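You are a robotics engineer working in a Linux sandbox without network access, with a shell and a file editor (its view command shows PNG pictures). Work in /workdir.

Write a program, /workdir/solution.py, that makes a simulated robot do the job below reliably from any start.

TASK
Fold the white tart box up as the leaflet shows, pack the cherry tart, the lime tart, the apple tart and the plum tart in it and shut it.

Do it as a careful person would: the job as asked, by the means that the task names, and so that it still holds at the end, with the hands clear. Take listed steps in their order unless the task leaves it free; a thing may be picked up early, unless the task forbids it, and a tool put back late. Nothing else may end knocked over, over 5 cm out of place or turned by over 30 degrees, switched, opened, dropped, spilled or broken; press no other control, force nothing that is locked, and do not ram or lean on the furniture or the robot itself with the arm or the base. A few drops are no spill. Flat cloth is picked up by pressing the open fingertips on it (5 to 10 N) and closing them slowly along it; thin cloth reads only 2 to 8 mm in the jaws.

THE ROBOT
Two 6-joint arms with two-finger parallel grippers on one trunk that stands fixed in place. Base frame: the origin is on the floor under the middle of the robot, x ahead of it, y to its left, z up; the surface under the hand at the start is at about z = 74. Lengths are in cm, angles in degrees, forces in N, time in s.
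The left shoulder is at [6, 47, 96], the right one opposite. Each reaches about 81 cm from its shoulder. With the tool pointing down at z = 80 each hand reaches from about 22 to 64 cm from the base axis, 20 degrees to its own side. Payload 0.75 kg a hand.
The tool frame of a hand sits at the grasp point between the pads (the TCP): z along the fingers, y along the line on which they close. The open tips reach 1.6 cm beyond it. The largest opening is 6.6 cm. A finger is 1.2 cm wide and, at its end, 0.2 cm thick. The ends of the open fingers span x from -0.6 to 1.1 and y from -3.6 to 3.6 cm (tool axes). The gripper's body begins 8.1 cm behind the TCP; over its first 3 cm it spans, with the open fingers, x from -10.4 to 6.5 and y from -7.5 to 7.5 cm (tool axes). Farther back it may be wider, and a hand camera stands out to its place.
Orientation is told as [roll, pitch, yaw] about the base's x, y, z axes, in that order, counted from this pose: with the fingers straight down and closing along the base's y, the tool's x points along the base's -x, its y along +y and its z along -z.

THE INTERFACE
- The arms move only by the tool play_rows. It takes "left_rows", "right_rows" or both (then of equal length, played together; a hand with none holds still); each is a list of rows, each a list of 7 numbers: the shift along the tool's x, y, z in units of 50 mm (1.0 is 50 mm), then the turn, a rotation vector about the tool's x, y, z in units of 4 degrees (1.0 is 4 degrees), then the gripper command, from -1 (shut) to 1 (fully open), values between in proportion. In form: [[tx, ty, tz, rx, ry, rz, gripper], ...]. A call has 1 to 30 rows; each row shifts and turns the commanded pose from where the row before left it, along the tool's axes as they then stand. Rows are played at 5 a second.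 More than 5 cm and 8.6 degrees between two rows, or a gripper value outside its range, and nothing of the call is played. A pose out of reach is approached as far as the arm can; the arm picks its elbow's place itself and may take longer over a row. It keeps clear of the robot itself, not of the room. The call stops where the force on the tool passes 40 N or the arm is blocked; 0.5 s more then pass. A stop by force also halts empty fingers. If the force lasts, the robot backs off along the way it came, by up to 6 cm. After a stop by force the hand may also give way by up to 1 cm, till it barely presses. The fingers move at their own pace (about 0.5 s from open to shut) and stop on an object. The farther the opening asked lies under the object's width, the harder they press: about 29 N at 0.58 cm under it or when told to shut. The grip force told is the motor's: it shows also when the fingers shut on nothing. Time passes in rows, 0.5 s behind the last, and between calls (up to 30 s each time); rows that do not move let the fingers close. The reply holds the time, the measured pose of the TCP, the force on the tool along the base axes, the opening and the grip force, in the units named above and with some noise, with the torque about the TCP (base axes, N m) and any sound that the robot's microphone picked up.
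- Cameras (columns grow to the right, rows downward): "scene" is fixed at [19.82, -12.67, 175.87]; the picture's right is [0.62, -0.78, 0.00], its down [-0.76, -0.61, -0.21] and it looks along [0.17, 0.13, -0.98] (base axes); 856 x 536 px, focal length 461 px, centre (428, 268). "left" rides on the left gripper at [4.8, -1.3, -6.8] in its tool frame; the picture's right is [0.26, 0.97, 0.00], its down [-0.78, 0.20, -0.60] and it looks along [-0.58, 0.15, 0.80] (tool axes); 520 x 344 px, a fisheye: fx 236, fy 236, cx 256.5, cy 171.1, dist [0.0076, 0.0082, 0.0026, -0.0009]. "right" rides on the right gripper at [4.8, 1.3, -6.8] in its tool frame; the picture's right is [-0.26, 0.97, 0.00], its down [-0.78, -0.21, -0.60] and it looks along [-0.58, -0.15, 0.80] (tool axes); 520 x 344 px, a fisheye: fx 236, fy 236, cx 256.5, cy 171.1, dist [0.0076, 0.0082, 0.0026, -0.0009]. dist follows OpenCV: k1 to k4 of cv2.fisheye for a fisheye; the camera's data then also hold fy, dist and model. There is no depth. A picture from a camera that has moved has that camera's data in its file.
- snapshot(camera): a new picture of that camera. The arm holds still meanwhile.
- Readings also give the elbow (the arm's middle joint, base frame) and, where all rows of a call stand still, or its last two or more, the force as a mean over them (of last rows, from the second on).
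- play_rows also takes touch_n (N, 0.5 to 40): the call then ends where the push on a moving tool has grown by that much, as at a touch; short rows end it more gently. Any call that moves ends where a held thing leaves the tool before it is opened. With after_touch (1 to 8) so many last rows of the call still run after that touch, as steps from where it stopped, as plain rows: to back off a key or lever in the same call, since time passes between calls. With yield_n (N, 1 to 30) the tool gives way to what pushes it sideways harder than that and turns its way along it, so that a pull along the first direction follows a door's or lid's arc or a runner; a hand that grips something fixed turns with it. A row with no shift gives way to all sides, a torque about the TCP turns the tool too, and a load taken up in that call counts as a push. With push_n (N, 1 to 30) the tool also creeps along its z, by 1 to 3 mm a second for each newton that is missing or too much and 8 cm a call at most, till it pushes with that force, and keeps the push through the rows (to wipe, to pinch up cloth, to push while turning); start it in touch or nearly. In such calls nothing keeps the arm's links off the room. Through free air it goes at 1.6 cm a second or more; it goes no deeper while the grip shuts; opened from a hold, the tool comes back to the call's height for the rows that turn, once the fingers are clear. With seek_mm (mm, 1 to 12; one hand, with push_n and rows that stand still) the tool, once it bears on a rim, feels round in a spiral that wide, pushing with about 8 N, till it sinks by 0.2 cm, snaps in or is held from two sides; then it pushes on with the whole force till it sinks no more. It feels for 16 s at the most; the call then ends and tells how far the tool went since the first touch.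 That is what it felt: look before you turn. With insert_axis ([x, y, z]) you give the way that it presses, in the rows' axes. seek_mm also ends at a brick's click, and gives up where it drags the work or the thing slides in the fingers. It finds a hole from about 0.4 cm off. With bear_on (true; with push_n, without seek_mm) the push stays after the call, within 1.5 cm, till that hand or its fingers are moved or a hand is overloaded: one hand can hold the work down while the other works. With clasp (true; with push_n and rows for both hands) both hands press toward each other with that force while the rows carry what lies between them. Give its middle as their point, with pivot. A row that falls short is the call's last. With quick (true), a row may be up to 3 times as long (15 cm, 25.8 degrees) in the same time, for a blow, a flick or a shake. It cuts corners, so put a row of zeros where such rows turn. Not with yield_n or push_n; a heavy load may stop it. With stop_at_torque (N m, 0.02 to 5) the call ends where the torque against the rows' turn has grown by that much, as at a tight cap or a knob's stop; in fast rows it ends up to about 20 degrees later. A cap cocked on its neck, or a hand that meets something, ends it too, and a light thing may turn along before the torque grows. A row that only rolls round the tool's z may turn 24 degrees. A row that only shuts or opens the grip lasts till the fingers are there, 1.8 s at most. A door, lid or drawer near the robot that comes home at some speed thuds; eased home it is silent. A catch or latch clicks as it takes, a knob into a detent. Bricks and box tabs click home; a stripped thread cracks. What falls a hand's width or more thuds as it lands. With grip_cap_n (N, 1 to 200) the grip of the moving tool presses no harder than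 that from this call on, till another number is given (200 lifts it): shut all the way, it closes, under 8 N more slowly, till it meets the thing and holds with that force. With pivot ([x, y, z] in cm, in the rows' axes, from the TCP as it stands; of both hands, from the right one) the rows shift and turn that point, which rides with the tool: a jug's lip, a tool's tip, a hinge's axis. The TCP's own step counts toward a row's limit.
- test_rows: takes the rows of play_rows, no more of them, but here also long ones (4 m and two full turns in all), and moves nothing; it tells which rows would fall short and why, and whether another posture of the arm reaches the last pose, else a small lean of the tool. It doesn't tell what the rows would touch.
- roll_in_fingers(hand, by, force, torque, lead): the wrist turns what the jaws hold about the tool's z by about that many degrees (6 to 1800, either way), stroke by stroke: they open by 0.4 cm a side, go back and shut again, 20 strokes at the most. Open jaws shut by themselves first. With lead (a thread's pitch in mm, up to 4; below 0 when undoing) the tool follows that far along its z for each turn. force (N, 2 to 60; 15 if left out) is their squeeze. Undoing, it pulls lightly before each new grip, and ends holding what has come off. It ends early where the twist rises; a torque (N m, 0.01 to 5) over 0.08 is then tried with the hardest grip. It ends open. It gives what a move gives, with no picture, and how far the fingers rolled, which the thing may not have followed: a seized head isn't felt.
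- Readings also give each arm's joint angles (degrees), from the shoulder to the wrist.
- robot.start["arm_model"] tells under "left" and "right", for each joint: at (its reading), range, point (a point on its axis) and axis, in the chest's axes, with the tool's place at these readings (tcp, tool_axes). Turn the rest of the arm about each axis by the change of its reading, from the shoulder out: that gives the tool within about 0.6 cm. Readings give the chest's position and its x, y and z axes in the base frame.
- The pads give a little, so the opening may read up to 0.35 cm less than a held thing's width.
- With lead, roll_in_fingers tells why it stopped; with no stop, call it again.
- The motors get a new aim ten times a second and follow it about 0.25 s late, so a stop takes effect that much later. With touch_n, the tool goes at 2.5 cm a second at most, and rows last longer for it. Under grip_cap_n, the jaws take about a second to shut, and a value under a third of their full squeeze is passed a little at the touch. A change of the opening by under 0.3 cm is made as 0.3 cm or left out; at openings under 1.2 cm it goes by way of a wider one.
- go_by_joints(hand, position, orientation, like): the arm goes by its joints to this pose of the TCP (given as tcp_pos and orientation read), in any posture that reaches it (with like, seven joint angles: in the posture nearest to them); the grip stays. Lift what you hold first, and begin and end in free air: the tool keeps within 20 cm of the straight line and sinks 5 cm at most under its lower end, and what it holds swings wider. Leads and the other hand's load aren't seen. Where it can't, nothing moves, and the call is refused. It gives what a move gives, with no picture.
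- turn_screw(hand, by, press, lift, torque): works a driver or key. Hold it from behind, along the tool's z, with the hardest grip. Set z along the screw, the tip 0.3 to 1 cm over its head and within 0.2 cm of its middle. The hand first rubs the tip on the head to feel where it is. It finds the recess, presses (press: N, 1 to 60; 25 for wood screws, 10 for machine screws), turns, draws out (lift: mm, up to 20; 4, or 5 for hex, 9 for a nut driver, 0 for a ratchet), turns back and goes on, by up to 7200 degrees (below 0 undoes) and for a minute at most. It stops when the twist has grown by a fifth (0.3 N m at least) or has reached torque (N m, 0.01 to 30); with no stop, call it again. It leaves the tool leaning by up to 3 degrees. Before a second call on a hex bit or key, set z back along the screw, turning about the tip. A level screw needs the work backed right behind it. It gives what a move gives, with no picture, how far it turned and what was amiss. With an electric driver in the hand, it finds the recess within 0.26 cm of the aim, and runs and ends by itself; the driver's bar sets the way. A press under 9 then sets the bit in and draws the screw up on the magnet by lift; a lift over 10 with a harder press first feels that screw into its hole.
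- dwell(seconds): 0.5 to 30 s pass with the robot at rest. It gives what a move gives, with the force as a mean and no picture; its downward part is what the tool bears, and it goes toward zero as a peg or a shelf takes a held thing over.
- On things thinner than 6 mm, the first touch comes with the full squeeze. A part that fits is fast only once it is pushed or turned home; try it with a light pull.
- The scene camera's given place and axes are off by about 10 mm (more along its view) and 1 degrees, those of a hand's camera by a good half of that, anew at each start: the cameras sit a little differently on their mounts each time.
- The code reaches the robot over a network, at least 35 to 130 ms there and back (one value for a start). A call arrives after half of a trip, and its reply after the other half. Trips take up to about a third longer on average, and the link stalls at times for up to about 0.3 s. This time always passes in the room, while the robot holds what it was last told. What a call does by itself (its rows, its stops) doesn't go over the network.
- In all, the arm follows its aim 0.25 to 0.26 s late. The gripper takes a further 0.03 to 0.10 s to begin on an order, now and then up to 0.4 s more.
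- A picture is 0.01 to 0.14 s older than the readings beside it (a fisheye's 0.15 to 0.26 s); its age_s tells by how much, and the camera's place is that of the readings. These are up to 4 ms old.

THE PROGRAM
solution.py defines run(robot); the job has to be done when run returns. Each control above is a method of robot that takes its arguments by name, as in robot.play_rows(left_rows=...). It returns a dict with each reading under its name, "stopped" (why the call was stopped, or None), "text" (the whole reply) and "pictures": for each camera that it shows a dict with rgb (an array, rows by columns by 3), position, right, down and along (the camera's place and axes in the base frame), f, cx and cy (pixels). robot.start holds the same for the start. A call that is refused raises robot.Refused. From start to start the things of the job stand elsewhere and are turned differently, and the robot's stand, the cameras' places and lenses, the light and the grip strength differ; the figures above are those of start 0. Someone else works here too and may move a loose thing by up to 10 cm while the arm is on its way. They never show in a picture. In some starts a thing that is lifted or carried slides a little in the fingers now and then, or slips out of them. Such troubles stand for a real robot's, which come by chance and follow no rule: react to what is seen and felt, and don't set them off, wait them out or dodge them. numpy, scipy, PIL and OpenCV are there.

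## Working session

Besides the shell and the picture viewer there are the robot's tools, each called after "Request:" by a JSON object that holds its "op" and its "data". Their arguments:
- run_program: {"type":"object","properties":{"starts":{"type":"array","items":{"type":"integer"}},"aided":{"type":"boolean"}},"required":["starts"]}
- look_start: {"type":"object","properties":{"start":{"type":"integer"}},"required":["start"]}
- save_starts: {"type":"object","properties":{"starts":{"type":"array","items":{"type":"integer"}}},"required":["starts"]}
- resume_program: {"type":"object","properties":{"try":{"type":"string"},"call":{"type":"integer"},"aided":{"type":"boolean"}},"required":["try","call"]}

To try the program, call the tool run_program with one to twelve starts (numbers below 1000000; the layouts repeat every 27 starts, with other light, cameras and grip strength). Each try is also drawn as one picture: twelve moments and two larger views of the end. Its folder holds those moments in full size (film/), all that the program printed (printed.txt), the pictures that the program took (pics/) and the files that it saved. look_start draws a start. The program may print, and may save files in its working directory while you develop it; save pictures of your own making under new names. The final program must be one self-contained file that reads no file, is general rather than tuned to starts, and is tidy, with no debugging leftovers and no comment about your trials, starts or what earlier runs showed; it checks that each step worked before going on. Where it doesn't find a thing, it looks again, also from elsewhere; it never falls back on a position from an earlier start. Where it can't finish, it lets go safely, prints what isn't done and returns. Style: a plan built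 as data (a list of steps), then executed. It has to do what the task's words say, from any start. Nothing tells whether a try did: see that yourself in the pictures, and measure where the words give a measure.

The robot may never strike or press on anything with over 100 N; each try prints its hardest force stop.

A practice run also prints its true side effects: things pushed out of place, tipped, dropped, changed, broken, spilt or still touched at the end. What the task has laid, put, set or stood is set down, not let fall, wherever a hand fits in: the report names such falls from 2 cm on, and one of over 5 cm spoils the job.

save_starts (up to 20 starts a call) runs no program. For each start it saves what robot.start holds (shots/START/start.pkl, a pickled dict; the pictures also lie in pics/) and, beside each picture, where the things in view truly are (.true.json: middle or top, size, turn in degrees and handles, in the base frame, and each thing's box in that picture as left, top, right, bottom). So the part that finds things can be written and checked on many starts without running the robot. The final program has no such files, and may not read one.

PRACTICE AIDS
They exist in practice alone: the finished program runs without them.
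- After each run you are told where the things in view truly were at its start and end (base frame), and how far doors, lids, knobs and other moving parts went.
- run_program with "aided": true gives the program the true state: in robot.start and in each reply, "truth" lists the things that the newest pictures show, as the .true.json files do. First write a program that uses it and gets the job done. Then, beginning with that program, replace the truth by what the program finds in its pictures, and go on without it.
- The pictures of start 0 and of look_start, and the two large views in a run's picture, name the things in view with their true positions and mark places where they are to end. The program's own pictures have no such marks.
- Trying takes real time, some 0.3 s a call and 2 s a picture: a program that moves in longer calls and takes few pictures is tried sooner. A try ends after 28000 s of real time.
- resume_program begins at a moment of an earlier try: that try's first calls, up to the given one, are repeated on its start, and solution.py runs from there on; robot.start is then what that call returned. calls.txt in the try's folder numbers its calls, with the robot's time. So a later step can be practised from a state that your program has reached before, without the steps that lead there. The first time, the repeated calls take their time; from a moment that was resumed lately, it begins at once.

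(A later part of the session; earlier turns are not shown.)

View /tmp/m.png

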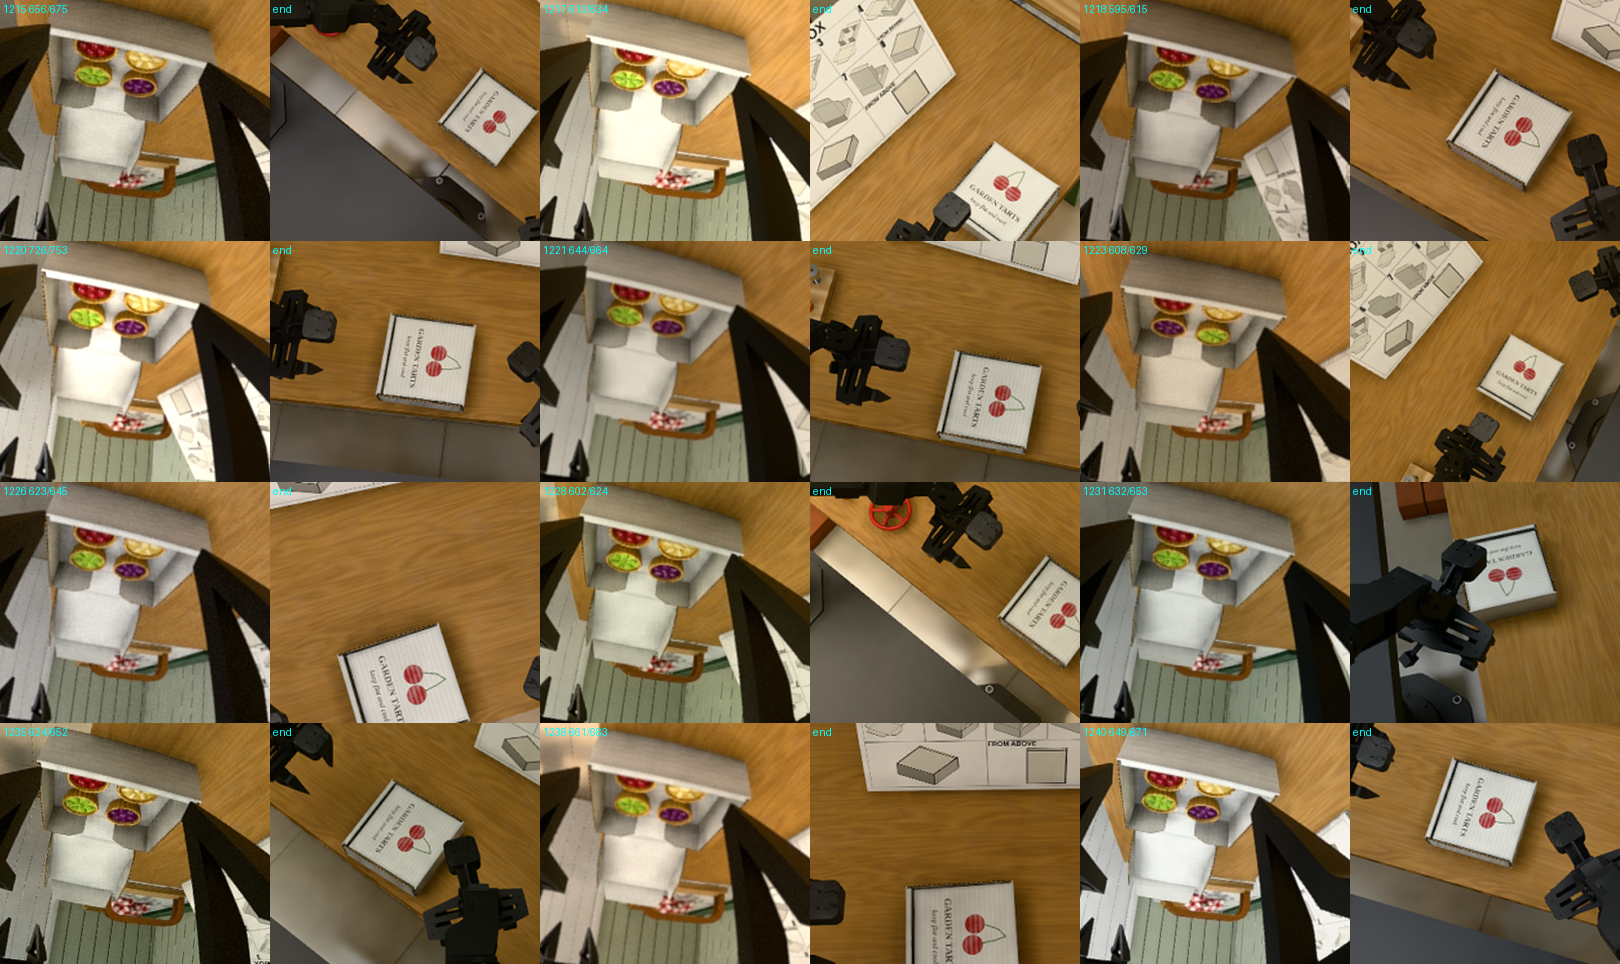

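Request:
{"op": "run_program", "data": {"starts": [1243,1246,1249,1251,1252,1254,1256,1257,1259,1260,1261,1263]}}

```text
start 1243: the program ran to its end; ended at 968 s after 627 calls; force stops 0; side effects: none; picture: runs/091_start1243/film.png
truly, at the start (base frame, cm): white tart box middle [46.0, -3.2, 74.1], turned 167.0 degrees; cherry tart middle [38.0, 24.3, 74.9], turned -160.0 degrees; white tart box inside top [45.9, -3.4, 74.3], turned 167.0 degrees; lime tart middle [34.4, -39.6, 74.9], turned -102.0 degrees; apple tart middle [49.5, 24.5, 74.9], turned -151.0 degrees; plum tart middle [70.4, -31.1, 74.9], turned 100.0 degrees; white tart box right front ear middle [37.9, 9.6, 74.1], turned to -0.0 degrees (shut 90.0, open 0.0); white tart box inner wall middle [49.6, 12.9, 74.1], turned to -0.0 degrees (shut 90.0, open 0.0); white tart box wall top middle [48.9, 10.1, 74.1], turned to -0.0 degrees (shut 90.0, open 0.0); white tart box front wall middle [48.3, 7.3, 74.1], turned to -0.0 degrees (shut 90.0, open 0.0); white tart box right side middle [35.5, -0.9, 74.1], turned to -0.0 degrees (shut 90.0, open 0.0); white tart box left front ear middle [58.8, 5.0, 74.1], turned to -0.0 degrees (shut 90.0, open 0.0); white tart box right back ear middle [33.2, -11.3, 74.1], turned to 0.0 degrees (shut 90.0, open 0.0); white tart box right lid wing middle [31.9, -21.8, 74.1], turned to 0.0 degrees (shut 90.0, open 0.0); white tart box left side middle [56.4, -5.5, 74.1], turned to -0.0 degrees (shut 90.0, open 0.0); white tart box back wall middle [43.6, -13.7, 74.1], turned to -0.0 degrees (shut 90.0, open 0.0)
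truly, at the end (base frame, cm): white tart box inside top [39.5, 3.3, 74.3], turned -177.0 degrees; white tart box wall top middle [39.1, 11.3, 79.2], turned to 92.0 degrees (shut 90.0, open 0.0); white tart box front wall middle [39.1, 11.7, 76.7], turned to 89.4 degrees (shut 90.0, open 0.0); white tart box inner wall middle [39.1, 11.0, 76.7], turned to 87.2 degrees (shut 90.0, open 0.0); white tart box lid middle [39.5, 2.8, 78.9], turned to 94.7 degrees (shut 90.0, open 0.0); white tart box right side middle [31.4, 3.1, 76.7], turned to 89.7 degrees (shut 90.0, open 0.0); white tart box right lid wing middle [31.8, 2.6, 76.9], turned to 88.0 degrees (shut 90.0, open 0.0); white tart box left side middle [47.7, 3.9, 76.7], turned to 89.7 degrees (shut 90.0, open 0.0); white tart box back wall middle [40.0, -4.8, 76.7], turned to 87.7 degrees (shut 90.0, open 0.0); hand wheel middle [40.3, 44.8, 75.7], turned -90.0 degrees; drain bung middle [51.8, 42.0, 77.1], turned -90.0 degrees; spindle holder middle [54.8, 42.0, 75.2], turned -90.0 degrees; press spindle middle [57.8, 42.0, 78.3], turned -90.0 degrees; tart box leaflet middle [73.8, 10.6, 87.3], turned -87.0 degrees; pressing plate middle [54.8, 53.0, 79.5], turned -90.0 degrees; basket handle middle [60.0, -46.8, 80.6], turned 0.0 degrees
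truly, parts that move: white tart box right front ear turns from 90 (shut) to 0 (open) degrees: -0 at the start, -16.3 to 172 on the way, 89.6 at the end; white tart box inner wall turns from 90 (shut) to 0 (open) degrees: -0 at the start, -0 to 126.1 on the way, 87.2 at the end; white tart box wall top turns from 90 (shut) to 0 (open) degrees: -0 at the start, -0 to 93.4 on the way, 92 at the end; white tart box front wall turns from 90 (shut) to 0 (open) degrees: -0 at the start, -0.2 to 92 on the way, 89.4 at the end; white tart box right side turns from 90 (shut) to 0 (open) degrees: -0 at the start, -0 to 142.2 on the way, 89.7 at the end; white tart box left front ear turns from 90 (shut) to 0 (open) degrees: -0 at the start, -14.7 to 172 on the way, 89.6 at the end; white tart box right back ear turns from 90 (shut) to 0 (open) degrees: 0 at the start, -16.3 to 172 on the way, 89.5 at the end; white tart box right lid wing turns from 90 (shut) to 0 (open) degrees: 0 at the start, 0 to 162.1 on the way, 88 at the end
Trying again to pack the cherry tart: the cherry tart is not under the hand
The box is folded, packed and shut.

start 1246: the program ran to its end; ended at 914 s after 589 calls; force stops 0; side effects: none; picture: runs/091_start1246/film.png
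truly, at the start (base frame, cm): white tart box middle [43.7, -1.0, 74.1], turned 159.0 degrees; cherry tart middle [36.4, 21.4, 74.9], turned 28.0 degrees; white tart box inside top [43.6, -1.2, 74.3], turned 159.0 degrees; lime tart middle [37.1, -41.4, 74.9], turned -41.0 degrees; apple tart middle [61.9, 27.5, 74.9], turned 132.0 degrees; plum tart middle [54.0, -35.3, 74.9], turned 133.0 degrees; white tart box lid middle [36.3, -20.6, 74.1], turned to 0.0 degrees (shut 90.0, open 0.0); white tart box right front ear middle [37.5, 12.8, 74.1], turned to -0.0 degrees (shut 90.0, open 0.0); white tart box right side middle [33.7, 2.8, 74.1], turned to -0.0 degrees (shut 90.0, open 0.0); white tart box left lid wing middle [45.2, -24.3, 74.1], turned to 0.0 degrees (shut 90.0, open 0.0); white tart box lid flap middle [32.8, -29.7, 74.1], turned to 0.0 degrees (shut 90.0, open 0.0); white tart box right lid wing middle [27.1, -17.5, 74.1], turned to 0.0 degrees (shut 90.0, open 0.0); white tart box back wall middle [39.9, -11.0, 74.1], turned to -0.0 degrees (shut 90.0, open 0.0); white tart box front wall middle [47.5, 9.0, 74.1], turned to -0.0 degrees (shut 90.0, open 0.0); white tart box left back ear middle [49.9, -14.8, 74.1], turned to 0.0 degrees (shut 90.0, open 0.0); white tart box wall top middle [48.5, 11.7, 74.1], turned to -0.0 degrees (shut 90.0, open 0.0)
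truly, at the end (base frame, cm): white tart box wall top middle [40.9, 10.4, 79.3], turned to 88.9 degrees (shut 90.0, open 0.0); white tart box front wall middle [40.9, 10.7, 76.7], turned to 89.4 degrees (shut 90.0, open 0.0); white tart box inner wall middle [40.9, 10.0, 76.7], turned to 90.3 degrees (shut 90.0, open 0.0); white tart box lid middle [40.9, 1.9, 78.9], turned to 94.6 degrees (shut 90.0, open 0.0); white tart box right side middle [32.8, 2.5, 76.7], turned to 89.7 degrees (shut 90.0, open 0.0); white tart box right lid wing middle [33.2, 2.1, 76.9], turned to 88.2 degrees (shut 90.0, open 0.0); drain bung middle [46.8, 37.0, 77.1], turned -90.0 degrees; white tart box left side middle [49.1, 2.6, 76.7], turned to 89.7 degrees (shut 90.0, open 0.0); press spindle middle [52.8, 37.0, 78.3], turned -90.0 degrees; hand wheel middle [35.3, 39.8, 75.7], turned -90.0 degrees; spindle holder middle [49.8, 37.0, 75.2], turned -90.0 degrees; white tart box back wall middle [40.9, -5.7, 76.7], turned to 87.8 degrees (shut 90.0, open 0.0); pressing plate middle [49.8, 48.0, 79.5], turned -90.0 degrees; thumb nut middle [32.3, 50.5, 74.7], turned -90.0 degrees; basket handle middle [55.0, -51.8, 80.6], turned 0.0 degrees; basket handle middle [55.0, -56.2, 80.6], turned 0.0 degrees
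truly, parts that move: white tart box lid turns from 90 (shut) to 0 (open) degrees: 0 at the start, -2.6 to 94.6 on the way, 94.6 at the end; white tart box right front ear turns from 90 (shut) to 0 (open) degrees: -0 at the start, -20.6 to 172 on the way, 89.6 at the end; white tart box right side turns from 90 (shut) to 0 (open) degrees: -0 at the start, -0 to 143.8 on the way, 89.7 at the end; white tart box left lid wing turns from 90 (shut) to 0 (open) degrees: 0 at the start, 0 to 162.8 on the way, 92.1 at the end; white tart box lid flap turns from 90 (shut) to 0 (open) degrees: 0 at the start, 0 to 113.3 on the way, 85.1 at the end; white tart box right lid wing turns from 90 (shut) to 0 (open) degrees: 0 at the start, 0 to 158 on the way, 88.2 at the end; white tart box back wall turns from 90 (shut) to 0 (open) degrees: -0 at the start, -0.9 to 90.6 on the way, 87.8 at the end; white tart box front wall turns from 90 (shut) to 0 (open) degrees: -0 at the start, -0.2 to 90.8 on the way, 89.4 at the end
The box is folded, packed and shut.

start 1249: the program ran to its end; ended at 967 s after 629 calls; force stops 0; side effects: none; picture: runs/091_start1249/film.png
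truly, at the start (base frame, cm): white tart box middle [49.1, 1.5, 74.1], turned 171.0 degrees; cherry tart middle [37.7, 22.0, 74.9], turned -145.0 degrees; white tart box inside top [49.0, 1.3, 74.3], turned 171.0 degrees; lime tart middle [40.4, -37.6, 74.9], turned 73.0 degrees; apple tart middle [57.6, 30.4, 74.9], turned -31.0 degrees; plum tart middle [59.3, -31.4, 74.9], turned -135.0 degrees; white tart box right front ear middle [40.1, 13.7, 74.1], turned to -0.0 degrees (shut 90.0, open 0.0); white tart box wall top middle [51.1, 15.0, 74.1], turned to -0.0 degrees (shut 90.0, open 0.0); white tart box front wall middle [50.7, 12.1, 74.1], turned to -0.0 degrees (shut 90.0, open 0.0); white tart box inner wall middle [51.5, 17.8, 74.1], turned to -0.0 degrees (shut 90.0, open 0.0); white tart box right side middle [38.5, 3.1, 74.1], turned to -0.0 degrees (shut 90.0, open 0.0); white tart box right lid wing middle [36.4, -18.1, 74.1], turned to 0.0 degrees (shut 90.0, open 0.0); white tart box lid middle [46.0, -19.2, 74.1], turned to 0.0 degrees (shut 90.0, open 0.0); white tart box lid flap middle [44.5, -28.8, 74.1], turned to 0.0 degrees (shut 90.0, open 0.0); white tart box right back ear middle [36.9, -7.5, 74.1], turned to 0.0 degrees (shut 90.0, open 0.0); white tart box left front ear middle [61.2, 10.6, 74.1], turned to -0.0 degrees (shut 90.0, open 0.0)
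truly, at the end (base frame, cm): white tart box wall top middle [39.3, 10.3, 79.3], turned to 88.9 degrees (shut 90.0, open 0.0); white tart box front wall middle [39.3, 10.6, 76.7], turned to 89.4 degrees (shut 90.0, open 0.0); white tart box inner wall middle [39.3, 9.9, 76.7], turned to 90.3 degrees (shut 90.0, open 0.0); white tart box lid middle [39.6, 1.7, 78.9], turned to 94.5 degrees (shut 90.0, open 0.0); white tart box right side middle [31.4, 2.2, 76.7], turned to 89.7 degrees (shut 90.0, open 0.0); white tart box right lid wing middle [31.8, 1.7, 76.9], turned to 88.2 degrees (shut 90.0, open 0.0); white tart box left side middle [47.7, 2.6, 76.7], turned to 89.7 degrees (shut 90.0, open 0.0); white tart box back wall middle [39.8, -5.8, 76.7], turned to 88.0 degrees (shut 90.0, open 0.0); hand wheel middle [40.3, 44.8, 75.7], turned -90.0 degrees; drain bung middle [51.8, 42.0, 77.1], turned -90.0 degrees; spindle holder middle [54.8, 42.0, 75.2], turned -90.0 degrees; press spindle middle [57.8, 42.0, 78.3], turned -90.0 degrees; thumb nut middle [37.3, 55.5, 74.7], turned -90.0 degrees; pressing plate middle [54.8, 53.0, 79.5], turned -90.0 degrees; basket handle middle [60.0, -46.8, 80.6], turned 0.0 degrees; basket handle middle [60.0, -51.2, 80.6], turned 0.0 degrees
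truly, parts that move: white tart box right front ear turns from 90 (shut) to 0 (open) degrees: -0 at the start, -18 to 172 on the way, 89.6 at the end; white tart box wall top turns from 90 (shut) to 0 (open) degrees: -0 at the start, -0 to 90.4 on the way, 88.9 at the end; white tart box front wall turns from 90 (shut) to 0 (open) degrees: -0 at the start, -0.2 to 90.5 on the way, 89.4 at the end; white tart box inner wall turns from 90 (shut) to 0 (open) degrees: -0 at the start, -0 to 124.2 on the way, 90.3 at the end; white tart box right side turns from 90 (shut) to 0 (open) degrees: -0 at the start, -0 to 142.8 on the way, 89.7 at the end; white tart box right lid wing turns from 90 (shut) to 0 (open) degrees: 0 at the start, 0 to 160.2 on the way, 88.2 at the end; white tart box lid turns from 90 (shut) to 0 (open) degrees: 0 at the start, -1.5 to 94.5 on the way, 94.5 at the end; white tart box lid flap turns from 90 (shut) to 0 (open) degrees: 0 at the start, 0 to 112.8 on the way, 85.3 at the end
The box is folded, packed and shut.

start 1251: the program ran to its end; ended at 953 s after 610 calls; force stops 1, the hardest at 40 N; side effects: none; picture: runs/091_start1251/film.png
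truly, at the start (base frame, cm): white tart box middle [42.2, 9.3, 74.1], turned 153.0 degrees; cherry tart middle [38.5, 33.3, 74.9], turned 79.0 degrees; white tart box inside top [42.1, 9.2, 74.3], turned 153.0 degrees; lime tart middle [36.6, -36.9, 74.9], turned -73.0 degrees; apple tart middle [49.7, 30.9, 74.9], turned -56.0 degrees; plum tart middle [64.0, -34.5, 74.9], turned -98.0 degrees; white tart box right side middle [32.7, 14.2, 74.1], turned to -0.0 degrees (shut 90.0, open 0.0); white tart box lid middle [32.6, -9.3, 74.1], turned to 0.0 degrees (shut 90.0, open 0.0); white tart box right lid wing middle [23.9, -5.1, 74.1], turned to 0.0 degrees (shut 90.0, open 0.0); white tart box right front ear middle [37.6, 23.8, 74.1], turned to -0.0 degrees (shut 90.0, open 0.0); white tart box lid flap middle [28.2, -17.9, 74.1], turned to 0.0 degrees (shut 90.0, open 0.0); white tart box right back ear middle [27.8, 4.8, 74.1], turned to 0.0 degrees (shut 90.0, open 0.0); white tart box back wall middle [37.3, -0.2, 74.1], turned to -0.0 degrees (shut 90.0, open 0.0); white tart box left lid wing middle [41.1, -14.0, 74.1], turned to 0.0 degrees (shut 90.0, open 0.0); white tart box front wall middle [47.1, 18.9, 74.1], turned to -0.0 degrees (shut 90.0, open 0.0); white tart box wall top middle [48.4, 21.4, 74.1], turned to -0.0 degrees (shut 90.0, open 0.0)
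truly, at the end (base frame, cm): white tart box inside top [39.7, 3.2, 74.3], turned 179.0 degrees; white tart box wall top middle [39.8, 11.2, 79.3], turned to 90.2 degrees (shut 90.0, open 0.0); white tart box front wall middle [39.8, 11.5, 76.7], turned to 89.4 degrees (shut 90.0, open 0.0); white tart box inner wall middle [39.8, 10.8, 76.7], turned to 89.0 degrees (shut 90.0, open 0.0); white tart box lid flap middle [39.8, 10.4, 76.5], turned to 85.6 degrees (shut 90.0, open 0.0); white tart box lid middle [39.7, 2.7, 78.9], turned to 94.2 degrees (shut 90.0, open 0.0); white tart box right side middle [31.5, 3.4, 76.7], turned to 89.6 degrees (shut 90.0, open 0.0); white tart box right lid wing middle [31.9, 3.0, 76.9], turned to 88.0 degrees (shut 90.0, open 0.0); white tart box left side middle [47.8, 3.2, 76.7], turned to 89.6 degrees (shut 90.0, open 0.0); white tart box back wall middle [39.6, -4.9, 76.7], turned to 88.2 degrees (shut 90.0, open 0.0); drain bung middle [46.8, 42.0, 77.1], turned -90.0 degrees; hand wheel middle [35.3, 44.8, 75.7], turned -90.0 degrees; press spindle middle [52.8, 42.0, 78.3], turned -90.0 degrees; spindle holder middle [49.8, 42.0, 75.2], turned -90.0 degrees; pressing plate middle [49.8, 53.0, 79.5], turned -90.0 degrees; thumb nut middle [39.3, 55.5, 74.7], turned -90.0 degrees
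truly, parts that move: white tart box right side turns from 90 (shut) to 0 (open) degrees: -0 at the start, -0 to 143.2 on the way, 89.6 at the end; white tart box lid turns from 90 (shut) to 0 (open) degrees: 0 at the start, -0.4 to 94.2 on the way, 94.2 at the end; white tart box right lid wing turns from 90 (shut) to 0 (open) degrees: 0 at the start, 0 to 158.5 on the way, 88 at the end; white tart box right front ear turns from 90 (shut) to 0 (open) degrees: -0 at the start, -21.4 to 172 on the way, 89.6 at the end; white tart box lid flap turns from 90 (shut) to 0 (open) degrees: 0 at the start, 0 to 119.2 on the way, 85.6 at the end; white tart box right back ear turns from 90 (shut) to 0 (open) degrees: 0 at the start, -21.6 to 172 on the way, 90.2 at the end; white tart box back wall turns from 90 (shut) to 0 (open) degrees: -0 at the start, -0.9 to 90.6 on the way, 88.2 at the end; white tart box left lid wing turns from 90 (shut) to 0 (open) degrees: 0 at the start, 0 to 164.3 on the way, 93.8 at the end
Trying again to fold up the near side: stopped in row 4 (left hand): the force on the tool passed its limit at 40 N (the readings are from after the stop); the commanded pose is now the measured one
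The box is folded, packed and shut.

start 1252: the program ran to its end; ended at 885 s after 550 calls; force stops 0; side effects: none; picture: runs/091_start1252/film.png
truly, at the start (base frame, cm): white tart box middle [39.6, -1.8, 74.1], turned -154.0 degrees; cherry tart middle [32.8, 33.5, 74.9], turned -168.0 degrees; white tart box inside top [39.7, -1.9, 74.3], turned -154.0 degrees; lime tart middle [35.7, -34.5, 74.9], turned -86.0 degrees; apple tart middle [44.4, 29.8, 74.9], turned 101.0 degrees; plum tart middle [55.6, -37.2, 74.9], turned 95.0 degrees; white tart box right back ear middle [34.6, -16.0, 74.1], turned to 0.0 degrees (shut 90.0, open 0.0); white tart box right side middle [30.0, -6.4, 74.1], turned to -0.0 degrees (shut 90.0, open 0.0); white tart box wall top middle [33.7, 10.5, 74.1], turned to -0.0 degrees (shut 90.0, open 0.0); white tart box front wall middle [35.0, 7.9, 74.1], turned to -0.0 degrees (shut 90.0, open 0.0); white tart box inner wall middle [32.5, 13.1, 74.1], turned to 0.0 degrees (shut 90.0, open 0.0); white tart box back wall middle [44.3, -11.4, 74.1], turned to -0.0 degrees (shut 90.0, open 0.0); white tart box right lid wing middle [40.1, -25.1, 74.1], turned to 0.0 degrees (shut 90.0, open 0.0); white tart box left front ear middle [44.6, 12.6, 74.1], turned to -0.0 degrees (shut 90.0, open 0.0); white tart box right front ear middle [25.3, 3.3, 74.1], turned to -0.0 degrees (shut 90.0, open 0.0); white tart box lid middle [48.6, -20.6, 74.1], turned to 0.0 degrees (shut 90.0, open 0.0)
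truly, at the end (base frame, cm): white tart box middle [39.7, 2.9, 74.1], turned -179.0 degrees; white tart box wall top middle [39.6, 10.7, 79.3], turned to 89.3 degrees (shut 90.0, open 0.0); white tart box front wall middle [39.5, 11.1, 76.7], turned to 89.4 degrees (shut 90.0, open 0.0); white tart box inner wall middle [39.6, 10.3, 76.7], turned to 89.9 degrees (shut 90.0, open 0.0); white tart box lid middle [39.7, 2.2, 78.9], turned to 94.5 degrees (shut 90.0, open 0.0); white tart box right side middle [31.5, 2.7, 76.7], turned to 89.8 degrees (shut 90.0, open 0.0); white tart box right lid wing middle [32.0, 2.3, 76.9], turned to 90.9 degrees (shut 90.0, open 0.0); white tart box left side middle [47.9, 3.0, 76.7], turned to 89.8 degrees (shut 90.0, open 0.0); white tart box back wall middle [39.9, -5.4, 76.7], turned to 88.0 degrees (shut 90.0, open 0.0); drain bung middle [46.8, 42.0, 77.1], turned -90.0 degrees; hand wheel middle [35.3, 44.8, 75.7], turned -90.0 degrees; press spindle middle [52.8, 42.0, 78.3], turned -90.0 degrees; spindle holder middle [49.8, 42.0, 75.2], turned -90.0 degrees; pressing plate middle [49.8, 53.0, 79.5], turned -90.0 degrees; basket handle middle [55.0, -46.8, 80.6], turned 0.0 degrees; thumb nut middle [32.3, 55.5, 74.7], turned -90.0 degrees
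truly, parts that move: white tart box right back ear turns from 90 (shut) to 0 (open) degrees: 0 at the start, -47.5 to 172 on the way, 92.7 at the end; white tart box right side turns from 90 (shut) to 0 (open) degrees: -0 at the start, -0 to 151.6 on the way, 89.8 at the end; white tart box wall top turns from 90 (shut) to 0 (open) degrees: -0 at the start, -0 to 90.3 on the way, 89.3 at the end; white tart box front wall turns from 90 (shut) to 0 (open) degrees: -0 at the start, -0.2 to 90.6 on the way, 89.4 at the end; white tart box inner wall turns from 90 (shut) to 0 (open) degrees: 0 at the start, 0 to 124 on the way, 89.9 at the end; white tart box back wall turns from 90 (shut) to 0 (open) degrees: -0 at the start, -1.3 to 90.6 on the way, 88 at the end; white tart box right lid wing turns from 90 (shut) to 0 (open) degrees: 0 at the start, 0 to 161.1 on the way, 90.9 at the end; white tart box left front ear turns from 90 (shut) to 0 (open) degrees: -0 at the start, -17.8 to 172 on the way, 89.6 at the end
The box is folded, packed and shut.

start 1254: the program ran to its end; ended at 945 s after 569 calls; force stops 0; side effects: none; picture: runs/091_start1254/film.png
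truly, at the start (base frame, cm): white tart box middle [44.6, 2.4, 74.1], turned 151.0 degrees; cherry tart middle [31.3, 29.3, 74.9], turned -138.0 degrees; white tart box inside top [44.5, 2.2, 74.3], turned 151.0 degrees; lime tart middle [45.2, -34.4, 74.9], turned 145.0 degrees; apple tart middle [68.1, 19.1, 74.9], turned -136.0 degrees; plum tart middle [54.6, -35.2, 74.9], turned -168.0 degrees; white tart box right side middle [35.2, 7.5, 74.1], turned to -0.0 degrees (shut 90.0, open 0.0); white tart box right front ear middle [40.3, 16.9, 74.1], turned to -0.0 degrees (shut 90.0, open 0.0); white tart box right back ear middle [30.1, -1.9, 74.1], turned to 0.0 degrees (shut 90.0, open 0.0); white tart box front wall middle [49.7, 11.8, 74.1], turned to -0.0 degrees (shut 90.0, open 0.0); white tart box lid middle [34.6, -16.0, 74.1], turned to 0.0 degrees (shut 90.0, open 0.0); white tart box wall top middle [51.1, 14.3, 74.1], turned to -0.0 degrees (shut 90.0, open 0.0); white tart box right lid wing middle [25.9, -11.7, 74.1], turned to 0.0 degrees (shut 90.0, open 0.0); white tart box back wall middle [39.5, -7.1, 74.1], turned to -0.0 degrees (shut 90.0, open 0.0); white tart box inner wall middle [52.5, 16.8, 74.1], turned to -0.0 degrees (shut 90.0, open 0.0); white tart box lid flap middle [29.9, -24.6, 74.1], turned to 0.0 degrees (shut 90.0, open 0.0)
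truly, at the end (base frame, cm): white tart box inside top [39.8, 2.2, 74.3], turned 180.0 degrees; white tart box wall top middle [39.9, 10.2, 79.3], turned to 89.0 degrees (shut 90.0, open 0.0); white tart box front wall middle [39.9, 10.6, 76.7], turned to 89.4 degrees (shut 90.0, open 0.0); white tart box inner wall middle [39.9, 9.8, 76.7], turned to 90.2 degrees (shut 90.0, open 0.0); white tart box lid flap middle [39.9, 9.4, 76.5], turned to 85.0 degrees (shut 90.0, open 0.0); white tart box lid middle [39.8, 1.7, 78.9], turned to 94.7 degrees (shut 90.0, open 0.0); white tart box right side middle [31.6, 2.4, 76.7], turned to 89.7 degrees (shut 90.0, open 0.0); white tart box right lid wing middle [32.1, 2.0, 76.9], turned to 89.5 degrees (shut 90.0, open 0.0); white tart box left side middle [48.0, 2.3, 76.7], turned to 89.7 degrees (shut 90.0, open 0.0); drain bung middle [46.8, 37.0, 77.1], turned -90.0 degrees; hand wheel middle [35.3, 39.8, 75.7], turned -90.0 degrees; press spindle middle [52.8, 37.0, 78.3], turned -90.0 degrees; spindle holder middle [49.8, 37.0, 75.2], turned -90.0 degrees; white tart box back wall middle [39.7, -5.9, 76.7], turned to 87.7 degrees (shut 90.0, open 0.0); pressing plate middle [49.8, 48.0, 79.5], turned -90.0 degrees; thumb nut middle [39.3, 50.5, 74.7], turned -90.0 degrees
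truly, parts that move: white tart box right side turns from 90 (shut) to 0 (open) degrees: -0 at the start, -0 to 151.7 on the way, 89.7 at the end; white tart box right front ear turns from 90 (shut) to 0 (open) degrees: -0 at the start, -47.4 to 172 on the way, 89.6 at the end; white tart box right back ear turns from 90 (shut) to 0 (open) degrees: 0 at the start, -47.3 to 172 on the way, 89.6 at the end; white tart box front wall turns from 90 (shut) to 0 (open) degrees: -0 at the start, -0.2 to 90.7 on the way, 89.4 at the end; white tart box lid turns from 90 (shut) to 0 (open) degrees: 0 at the start, -1.8 to 94.7 on the way, 94.7 at the end; white tart box wall top turns from 90 (shut) to 0 (open) degrees: -0 at the start, -0 to 90.6 on the way, 89 at the end; white tart box right lid wing turns from 90 (shut) to 0 (open) degrees: 0 at the start, 0 to 160 on the way, 89.5 at the end; white tart box back wall turns from 90 (shut) to 0 (open) degrees: -0 at the start, -1.1 to 90.6 on the way, 87.7 at the end
The box is folded, packed and shut.

start 1256: the program ran to its end; ended at 994 s after 633 calls; force stops 0; side effects: none; picture: runs/091_start1256/film.png
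truly, at the start (base frame, cm): white tart box middle [47.7, 9.1, 74.1], turned -176.0 degrees; cherry tart middle [39.0, 33.4, 74.9], turned -161.0 degrees; white tart box inside top [47.7, 8.9, 74.3], turned -176.0 degrees; lime tart middle [47.6, -30.4, 74.9], turned 126.0 degrees; apple tart middle [66.6, 24.1, 74.9], turned 91.0 degrees; plum tart middle [57.6, -34.2, 74.9], turned 1.0 degrees; white tart box right side middle [37.0, 8.4, 74.1], turned to -0.0 degrees (shut 90.0, open 0.0); white tart box right front ear middle [36.3, 19.2, 74.1], turned to -0.0 degrees (shut 90.0, open 0.0); white tart box front wall middle [47.0, 19.8, 74.1], turned to -0.0 degrees (shut 90.0, open 0.0); white tart box right back ear middle [37.7, -2.2, 74.1], turned to 0.0 degrees (shut 90.0, open 0.0); white tart box right lid wing middle [39.4, -12.7, 74.1], turned to 0.0 degrees (shut 90.0, open 0.0); white tart box wall top middle [46.8, 22.7, 74.1], turned to -0.0 degrees (shut 90.0, open 0.0); white tart box inner wall middle [46.6, 25.5, 74.1], turned to -0.0 degrees (shut 90.0, open 0.0); white tart box back wall middle [48.3, -1.6, 74.1], turned to -0.0 degrees (shut 90.0, open 0.0); white tart box lid middle [49.0, -11.8, 74.1], turned to 0.0 degrees (shut 90.0, open 0.0); white tart box lid flap middle [49.6, -21.5, 74.1], turned to 0.0 degrees (shut 90.0, open 0.0)
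truly, at the end (base frame, cm): white tart box middle [39.4, 2.5, 74.1], turned -178.0 degrees; white tart box inside top [39.4, 2.3, 74.3], turned -178.0 degrees; white tart box wall top middle [39.2, 10.4, 79.3], turned to 90.4 degrees (shut 90.0, open 0.0); white tart box front wall middle [39.1, 10.7, 76.7], turned to 89.4 degrees (shut 90.0, open 0.0); white tart box inner wall middle [39.2, 10.0, 76.7], turned to 88.8 degrees (shut 90.0, open 0.0); white tart box lid flap middle [39.2, 9.5, 76.6], turned to 85.3 degrees (shut 90.0, open 0.0); white tart box lid middle [39.4, 1.8, 79.0], turned to 94.4 degrees (shut 90.0, open 0.0); white tart box right side middle [31.3, 2.2, 76.7], turned to 89.6 degrees (shut 90.0, open 0.0); white tart box left side middle [47.6, 2.8, 76.7], turned to 89.6 degrees (shut 90.0, open 0.0); white tart box back wall middle [39.7, -5.7, 76.7], turned to 87.7 degrees (shut 90.0, open 0.0); hand wheel middle [40.3, 44.8, 75.7], turned -90.0 degrees; drain bung middle [51.8, 42.0, 77.1], turned -90.0 degrees; spindle holder middle [54.8, 42.0, 75.2], turned -90.0 degrees; press spindle middle [57.8, 42.0, 78.3], turned -90.0 degrees; thumb nut middle [37.3, 55.5, 74.7], turned -90.0 degrees; basket handle middle [60.0, -46.8, 80.6], turned 0.0 degrees
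truly, parts that move: white tart box right side turns from 90 (shut) to 0 (open) degrees: -0 at the start, -0 to 142.8 on the way, 89.6 at the end; white tart box right front ear turns from 90 (shut) to 0 (open) degrees: -0 at the start, -17.8 to 172 on the way, 89.6 at the end; white tart box front wall turns from 90 (shut) to 0 (open) degrees: -0 at the start, -0.2 to 91 on the way, 89.4 at the end; white tart box right back ear turns from 90 (shut) to 0 (open) degrees: 0 at the start, -17.8 to 172 on the way, 89.5 at the end; white tart box right lid wing turns from 90 (shut) to 0 (open) degrees: 0 at the start, 0 to 158.5 on the way, 90.7 at the end; white tart box wall top turns from 90 (shut) to 0 (open) degrees: -0 at the start, -0 to 91.7 on the way, 90.4 at the end; white tart box inner wall turns from 90 (shut) to 0 (open) degrees: -0 at the start, -0 to 123.6 on the way, 88.8 at the end; white tart box back wall turns from 90 (shut) to 0 (open) degrees: -0 at the start, -1.3 to 90.6 on the way, 87.7 at the end
The box is folded, packed and shut.

start 1257: the program ran to its end; ended at 942 s after 610 calls; force stops 0; side effects: none; picture: runs/091_start1257/film.png
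truly, at the start (base frame, cm): white tart box middle [49.7, -3.7, 74.1], turned 6.0 degrees; cherry tart middle [39.1, 33.6, 74.9], turned 30.0 degrees; white tart box inside top [49.7, -3.5, 74.3], turned 6.0 degrees; lime tart middle [40.8, -38.2, 74.9], turned 103.0 degrees; apple tart middle [67.8, 30.1, 74.9], turned 135.0 degrees; plum tart middle [53.4, -34.6, 74.9], turned 103.0 degrees; white tart box left lid wing middle [38.0, 16.5, 74.1], turned to 0.0 degrees (shut 90.0, open 0.0); white tart box lid middle [47.6, 17.1, 74.1], turned to 0.0 degrees (shut 90.0, open 0.0); white tart box left back ear middle [38.0, 5.9, 74.1], turned to 0.0 degrees (shut 90.0, open 0.0); white tart box lid flap middle [46.7, 26.8, 74.1], turned to 0.0 degrees (shut 90.0, open 0.0); white tart box left front ear middle [40.1, -15.4, 74.1], turned to -0.0 degrees (shut 90.0, open 0.0); white tart box back wall middle [48.6, 7.0, 74.1], turned to -0.0 degrees (shut 90.0, open 0.0); white tart box left side middle [39.0, -4.7, 74.1], turned to -0.0 degrees (shut 90.0, open 0.0); white tart box right lid wing middle [57.2, 18.4, 74.1], turned to 0.0 degrees (shut 90.0, open 0.0); white tart box front wall middle [50.7, -14.4, 74.1], turned to -0.0 degrees (shut 90.0, open 0.0); white tart box wall top middle [51.0, -17.2, 74.1], turned to -0.0 degrees (shut 90.0, open 0.0)
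truly, at the end (base frame, cm): white tart box wall top middle [39.5, -10.1, 79.3], turned to 89.2 degrees (shut 90.0, open 0.0); white tart box front wall middle [39.5, -10.4, 76.7], turned to 89.4 degrees (shut 90.0, open 0.0); white tart box inner wall middle [39.5, -9.7, 76.7], turned to 90.0 degrees (shut 90.0, open 0.0); white tart box lid middle [39.6, -1.5, 78.9], turned to 94.5 degrees (shut 90.0, open 0.0); white tart box left side middle [31.4, -2.2, 76.7], turned to 89.7 degrees (shut 90.0, open 0.0); white tart box left lid wing middle [31.8, -1.7, 76.9], turned to 88.0 degrees (shut 90.0, open 0.0); white tart box right side middle [47.7, -2.3, 76.7], turned to 89.7 degrees (shut 90.0, open 0.0); white tart box back wall middle [39.6, 6.0, 76.7], turned to 88.0 degrees (shut 90.0, open 0.0); hand wheel middle [40.3, 44.8, 75.7], turned -90.0 degrees; drain bung middle [51.8, 42.0, 77.1], turned -90.0 degrees; basket handle middle [60.0, -46.8, 80.6], turned 0.0 degrees; spindle holder middle [54.8, 42.0, 75.2], turned -90.0 degrees; press spindle middle [57.8, 42.0, 78.3], turned -90.0 degrees; basket handle middle [60.0, -51.2, 80.6], turned 0.0 degrees; handle holder middle [60.0, -49.0, 75.1], turned 0.0 degrees; thumb nut middle [37.3, 55.5, 74.7], turned -90.0 degrees
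truly, parts that move: white tart box left lid wing turns from 90 (shut) to 0 (open) degrees: 0 at the start, 0 to 157.9 on the way, 88 at the end; white tart box lid turns from 90 (shut) to 0 (open) degrees: 0 at the start, -0.5 to 94.5 on the way, 94.5 at the end; white tart box left back ear turns from 90 (shut) to 0 (open) degrees: 0 at the start, -18.9 to 172 on the way, 90 at the end; white tart box lid flap turns from 90 (shut) to 0 (open) degrees: 0 at the start, 0 to 110.9 on the way, 85.3 at the end; white tart box left front ear turns from 90 (shut) to 0 (open) degrees: -0 at the start, -19 to 172 on the way, 89.6 at the end; white tart box back wall turns from 90 (shut) to 0 (open) degrees: -0 at the start, -0.6 to 90.6 on the way, 88 at the end; white tart box left side turns from 90 (shut) to 0 (open) degrees: -0 at the start, -0 to 143.2 on the way, 89.7 at the end; white tart box right lid wing turns from 90 (shut) to 0 (open) degrees: 0 at the start, 0 to 159.9 on the way, 89 at the end
The box is folded, packed and shut.

start 1259: the program ran to its end; ended at 965 s after 609 calls; force stops 0; side effects: none; picture: runs/091_start1259/film.png
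truly, at the start (base frame, cm): white tart box middle [44.5, 0.0, 74.1], turned 155.0 degrees; cherry tart middle [48.8, 28.7, 74.9], turned -80.0 degrees; white tart box inside top [44.4, -0.1, 74.3], turned 155.0 degrees; lime tart middle [54.1, -28.2, 74.9], turned -105.0 degrees; apple tart middle [65.3, 17.1, 74.9], turned 54.0 degrees; plum tart middle [65.5, -23.4, 74.9], turned -49.0 degrees; white tart box right lid wing middle [26.9, -15.3, 74.1], turned to 0.0 degrees (shut 90.0, open 0.0); white tart box lid middle [35.8, -19.0, 74.1], turned to -0.0 degrees (shut 90.0, open 0.0); white tart box back wall middle [40.0, -9.7, 74.1], turned to -0.0 degrees (shut 90.0, open 0.0); white tart box right back ear middle [30.3, -5.3, 74.1], turned to 0.0 degrees (shut 90.0, open 0.0); white tart box lid flap middle [31.8, -27.9, 74.1], turned to 0.0 degrees (shut 90.0, open 0.0); white tart box left lid wing middle [44.5, -23.3, 74.1], turned to 0.0 degrees (shut 90.0, open 0.0); white tart box left back ear middle [49.8, -14.1, 74.1], turned to 0.0 degrees (shut 90.0, open 0.0); white tart box right side middle [34.7, 4.5, 74.1], turned to -0.0 degrees (shut 90.0, open 0.0); white tart box right front ear middle [39.2, 14.2, 74.1], turned to -0.0 degrees (shut 90.0, open 0.0); white tart box left side middle [54.2, -4.4, 74.1], turned to -0.0 degrees (shut 90.0, open 0.0)
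truly, at the end (base frame, cm): white tart box inside top [40.2, 2.2, 74.3], turned -179.0 degrees; white tart box wall top middle [40.1, 10.2, 79.3], turned to 89.4 degrees (shut 90.0, open 0.0); white tart box front wall middle [40.1, 10.6, 76.7], turned to 89.4 degrees (shut 90.0, open 0.0); white tart box inner wall middle [40.1, 9.9, 76.7], turned to 90.1 degrees (shut 90.0, open 0.0); white tart box lid flap middle [40.1, 9.4, 76.5], turned to 84.6 degrees (shut 90.0, open 0.0); white tart box lid middle [40.2, 1.7, 78.9], turned to 94.8 degrees (shut 90.0, open 0.0); white tart box right side middle [32.0, 2.3, 76.7], turned to 89.7 degrees (shut 90.0, open 0.0); white tart box right lid wing middle [32.4, 1.8, 76.9], turned to 88.2 degrees (shut 90.0, open 0.0); white tart box left side middle [48.3, 2.5, 76.7], turned to 89.7 degrees (shut 90.0, open 0.0); white tart box back wall middle [40.2, -5.9, 76.7], turned to 87.7 degrees (shut 90.0, open 0.0); hand wheel middle [40.3, 44.8, 75.7], turned -90.0 degrees; drain bung middle [51.8, 42.0, 77.1], turned -90.0 degrees; spindle holder middle [54.8, 42.0, 75.2], turned -90.0 degrees; press spindle middle [57.8, 42.0, 78.3], turned -90.0 degrees; thumb nut middle [37.3, 55.5, 74.7], turned -90.0 degrees; thumb nut middle [44.3, 55.5, 74.7], turned -90.0 degrees
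truly, parts that move: white tart box right lid wing turns from 90 (shut) to 0 (open) degrees: 0 at the start, 0 to 159.6 on the way, 88.2 at the end; white tart box lid turns from 90 (shut) to 0 (open) degrees: -0 at the start, -0.5 to 94.8 on the way, 94.8 at the end; white tart box back wall turns from 90 (shut) to 0 (open) degrees: -0 at the start, -1.3 to 90.6 on the way, 87.7 at the end; white tart box right back ear turns from 90 (shut) to 0 (open) degrees: 0 at the start, -15.5 to 172 on the way, 89.5 at the end; white tart box lid flap turns from 90 (shut) to 0 (open) degrees: 0 at the start, 0 to 106 on the way, 84.6 at the end; white tart box left lid wing turns from 90 (shut) to 0 (open) degrees: 0 at the start, 0 to 157.2 on the way, 88 at the end; white tart box left back ear turns from 90 (shut) to 0 (open) degrees: 0 at the start, -16.8 to 172 on the way, 89.5 at the end; white tart box right side turns from 90 (shut) to 0 (open) degrees: -0 at the start, -0 to 142 on the way, 89.7 at the end
Trying again to pack the cherry tart: the cherry tart is not under the hand
The box is folded, packed and shut.

start 1260: the program ran to its end; ended at 1083 s after 650 calls; force stops 0; side effects: none; picture: runs/091_start1260/film.png
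truly, at the start (base frame, cm): white tart box middle [44.9, 2.3, 74.1], turned -164.0 degrees; cherry tart middle [31.9, 28.4, 74.9], turned -119.0 degrees; white tart box inside top [44.9, 2.1, 74.3], turned -164.0 degrees; lime tart middle [37.8, -41.7, 74.9], turned -78.0 degrees; apple tart middle [48.3, 27.5, 74.9], turned 44.0 degrees; plum tart middle [35.7, -33.5, 74.9], turned -66.0 degrees; white tart box right front ear middle [31.6, 9.6, 74.1], turned to -0.0 degrees (shut 90.0, open 0.0); white tart box inner wall middle [40.2, 18.1, 74.1], turned to -0.0 degrees (shut 90.0, open 0.0); white tart box wall top middle [41.0, 15.4, 74.1], turned to -0.0 degrees (shut 90.0, open 0.0); white tart box front wall middle [41.8, 12.6, 74.1], turned to -0.0 degrees (shut 90.0, open 0.0); white tart box right back ear middle [37.6, -11.0, 74.1], turned to 0.0 degrees (shut 90.0, open 0.0); white tart box right lid wing middle [41.6, -20.8, 74.1], turned to 0.0 degrees (shut 90.0, open 0.0); white tart box right side middle [34.6, -0.7, 74.1], turned to -0.0 degrees (shut 90.0, open 0.0); white tart box back wall middle [47.9, -8.0, 74.1], turned to -0.0 degrees (shut 90.0, open 0.0); white tart box left front ear middle [52.1, 15.6, 74.1], turned to -0.0 degrees (shut 90.0, open 0.0); white tart box lid middle [50.8, -17.8, 74.1], turned to 0.0 degrees (shut 90.0, open 0.0)
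truly, at the end (base frame, cm): white tart box inside top [40.2, 2.1, 74.3], turned -179.0 degrees; white tart box wall top middle [40.1, 10.1, 79.2], turned to 91.3 degrees (shut 90.0, open 0.0); white tart box front wall middle [40.1, 10.4, 76.7], turned to 89.4 degrees (shut 90.0, open 0.0); white tart box inner wall middle [40.1, 9.7, 76.7], turned to 87.9 degrees (shut 90.0, open 0.0); white tart box lid middle [40.2, 1.5, 78.9], turned to 94.8 degrees (shut 90.0, open 0.0); white tart box right side middle [32.0, 2.1, 76.7], turned to 89.7 degrees (shut 90.0, open 0.0); white tart box right lid wing middle [32.5, 1.7, 76.9], turned to 89.5 degrees (shut 90.0, open 0.0); white tart box left side middle [48.4, 2.3, 76.7], turned to 89.7 degrees (shut 90.0, open 0.0); hand wheel middle [35.3, 39.8, 75.7], turned -90.0 degrees; press spindle middle [52.8, 37.0, 78.3], turned -90.0 degrees; spindle holder middle [49.8, 37.0, 75.2], turned -90.0 degrees; white tart box back wall middle [40.3, -6.0, 76.7], turned to 87.7 degrees (shut 90.0, open 0.0); pressing plate middle [49.8, 48.0, 79.5], turned -90.0 degrees; thumb nut middle [32.3, 50.5, 74.7], turned -90.0 degrees; basket handle middle [55.0, -51.8, 80.6], turned 0.0 degrees; tart box leaflet middle [74.8, -5.3, 87.3], turned -92.0 degrees
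truly, parts that move: white tart box right front ear turns from 90 (shut) to 0 (open) degrees: -0 at the start, -33 to 172 on the way, 89.6 at the end; white tart box inner wall turns from 90 (shut) to 0 (open) degrees: -0 at the start, -0 to 123.7 on the way, 87.9 at the end; white tart box wall top turns from 90 (shut) to 0 (open) degrees: -0 at the start, -0 to 92.5 on the way, 91.3 at the end; white tart box front wall turns from 90 (shut) to 0 (open) degrees: -0 at the start, -0.3 to 90.6 on the way, 89.4 at the end; white tart box right back ear turns from 90 (shut) to 0 (open) degrees: 0 at the start, -32.9 to 172 on the way, 89.5 at the end; white tart box right lid wing turns from 90 (shut) to 0 (open) degrees: 0 at the start, 0 to 160.1 on the way, 89.5 at the end; white tart box right side turns from 90 (shut) to 0 (open) degrees: -0 at the start, -0 to 148.1 on the way, 89.7 at the end; white tart box back wall turns from 90 (shut) to 0 (open) degrees: -0 at the start, -2.9 to 90.6 on the way, 87.7 at the end
Trying again to fold up the near side: the box is not to be seen as it should be
The box is folded, packed and shut.

start 1261: the program ran to its end; ended at 912 s after 563 calls; force stops 0; side effects: none; picture: runs/091_start1261/film.png
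truly, at the start (base frame, cm): white tart box middle [46.2, 0.7, 74.1], turned 179.0 degrees; cherry tart middle [32.0, 30.9, 74.9], turned 63.0 degrees; white tart box inside top [46.2, 0.5, 74.3], turned 179.0 degrees; lime tart middle [30.0, -32.7, 74.9], turned 111.0 degrees; apple tart middle [50.0, 27.5, 74.9], turned 12.0 degrees; plum tart middle [62.6, -31.4, 74.9], turned 45.0 degrees; white tart box right back ear middle [35.3, -9.8, 74.1], turned to 0.0 degrees (shut 90.0, open 0.0); white tart box right front ear middle [35.7, 11.7, 74.1], turned to -0.0 degrees (shut 90.0, open 0.0); white tart box right lid wing middle [36.1, -20.4, 74.1], turned to 0.0 degrees (shut 90.0, open 0.0); white tart box right side middle [35.5, 0.9, 74.1], turned to -0.0 degrees (shut 90.0, open 0.0); white tart box front wall middle [46.4, 11.4, 74.1], turned to -0.0 degrees (shut 90.0, open 0.0); white tart box wall top middle [46.5, 14.3, 74.1], turned to -0.0 degrees (shut 90.0, open 0.0); white tart box back wall middle [46.0, -10.0, 74.1], turned to -0.0 degrees (shut 90.0, open 0.0); white tart box lid middle [45.7, -20.2, 74.1], turned to 0.0 degrees (shut 90.0, open 0.0); white tart box inner wall middle [46.6, 17.1, 74.1], turned to 0.0 degrees (shut 90.0, open 0.0); white tart box lid flap middle [45.5, -30.0, 74.1], turned to 0.0 degrees (shut 90.0, open 0.0)
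truly, at the end (base frame, cm): white tart box inside top [40.2, 2.5, 74.3], turned 179.0 degrees; white tart box wall top middle [40.3, 10.5, 79.3], turned to 89.9 degrees (shut 90.0, open 0.0); white tart box front wall middle [40.3, 10.8, 76.7], turned to 89.4 degrees (shut 90.0, open 0.0); white tart box inner wall middle [40.3, 10.1, 76.7], turned to 89.3 degrees (shut 90.0, open 0.0); white tart box lid flap middle [40.3, 9.7, 76.5], turned to 85.1 degrees (shut 90.0, open 0.0); white tart box lid middle [40.2, 1.9, 78.9], turned to 94.6 degrees (shut 90.0, open 0.0); white tart box right side middle [32.1, 2.7, 76.7], turned to 89.6 degrees (shut 90.0, open 0.0); white tart box right lid wing middle [32.5, 2.3, 76.9], turned to 89.9 degrees (shut 90.0, open 0.0); white tart box left side middle [48.4, 2.6, 76.7], turned to 89.6 degrees (shut 90.0, open 0.0); white tart box back wall middle [40.2, -5.6, 76.7], turned to 87.8 degrees (shut 90.0, open 0.0); press spindle middle [47.8, 42.0, 78.3], turned -90.0 degrees; spindle holder middle [44.8, 42.0, 75.2], turned -90.0 degrees; hand wheel middle [30.3, 44.8, 75.7], turned -90.0 degrees; basket handle middle [50.0, -46.8, 80.6], turned 0.0 degrees; pressing plate middle [44.8, 53.0, 79.5], turned -90.0 degrees; tart box leaflet middle [72.4, 4.2, 87.3], turned -93.0 degrees
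truly, parts that move: white tart box right back ear turns from 90 (shut) to 0 (open) degrees: 0 at the start, -34.6 to 172 on the way, 89.5 at the end; white tart box right front ear turns from 90 (shut) to 0 (open) degrees: -0 at the start, -34.4 to 172 on the way, 89.6 at the end; white tart box right lid wing turns from 90 (shut) to 0 (open) degrees: 0 at the start, 0 to 161 on the way, 89.9 at the end; white tart box right side turns from 90 (shut) to 0 (open) degrees: -0 at the start, -0 to 146.7 on the way, 89.6 at the end; white tart box front wall turns from 90 (shut) to 0 (open) degrees: -0 at the start, -0.2 to 91 on the way, 89.4 at the end; white tart box wall top turns from 90 (shut) to 0 (open) degrees: -0 at the start, -0 to 91.4 on the way, 89.9 at the end; white tart box back wall turns from 90 (shut) to 0 (open) degrees: -0 at the start, -0.9 to 90.6 on the way, 87.8 at the end; white tart box lid turns from 90 (shut) to 0 (open) degrees: 0 at the start, -0.4 to 94.6 on the way, 94.6 at the end
The box is folded, packed and shut.

start 1263: the program ran to its end; ended at 1016 s after 614 calls; force stops 1, the hardest at 44 N; side effects: none; picture: runs/091_start1263/film.png
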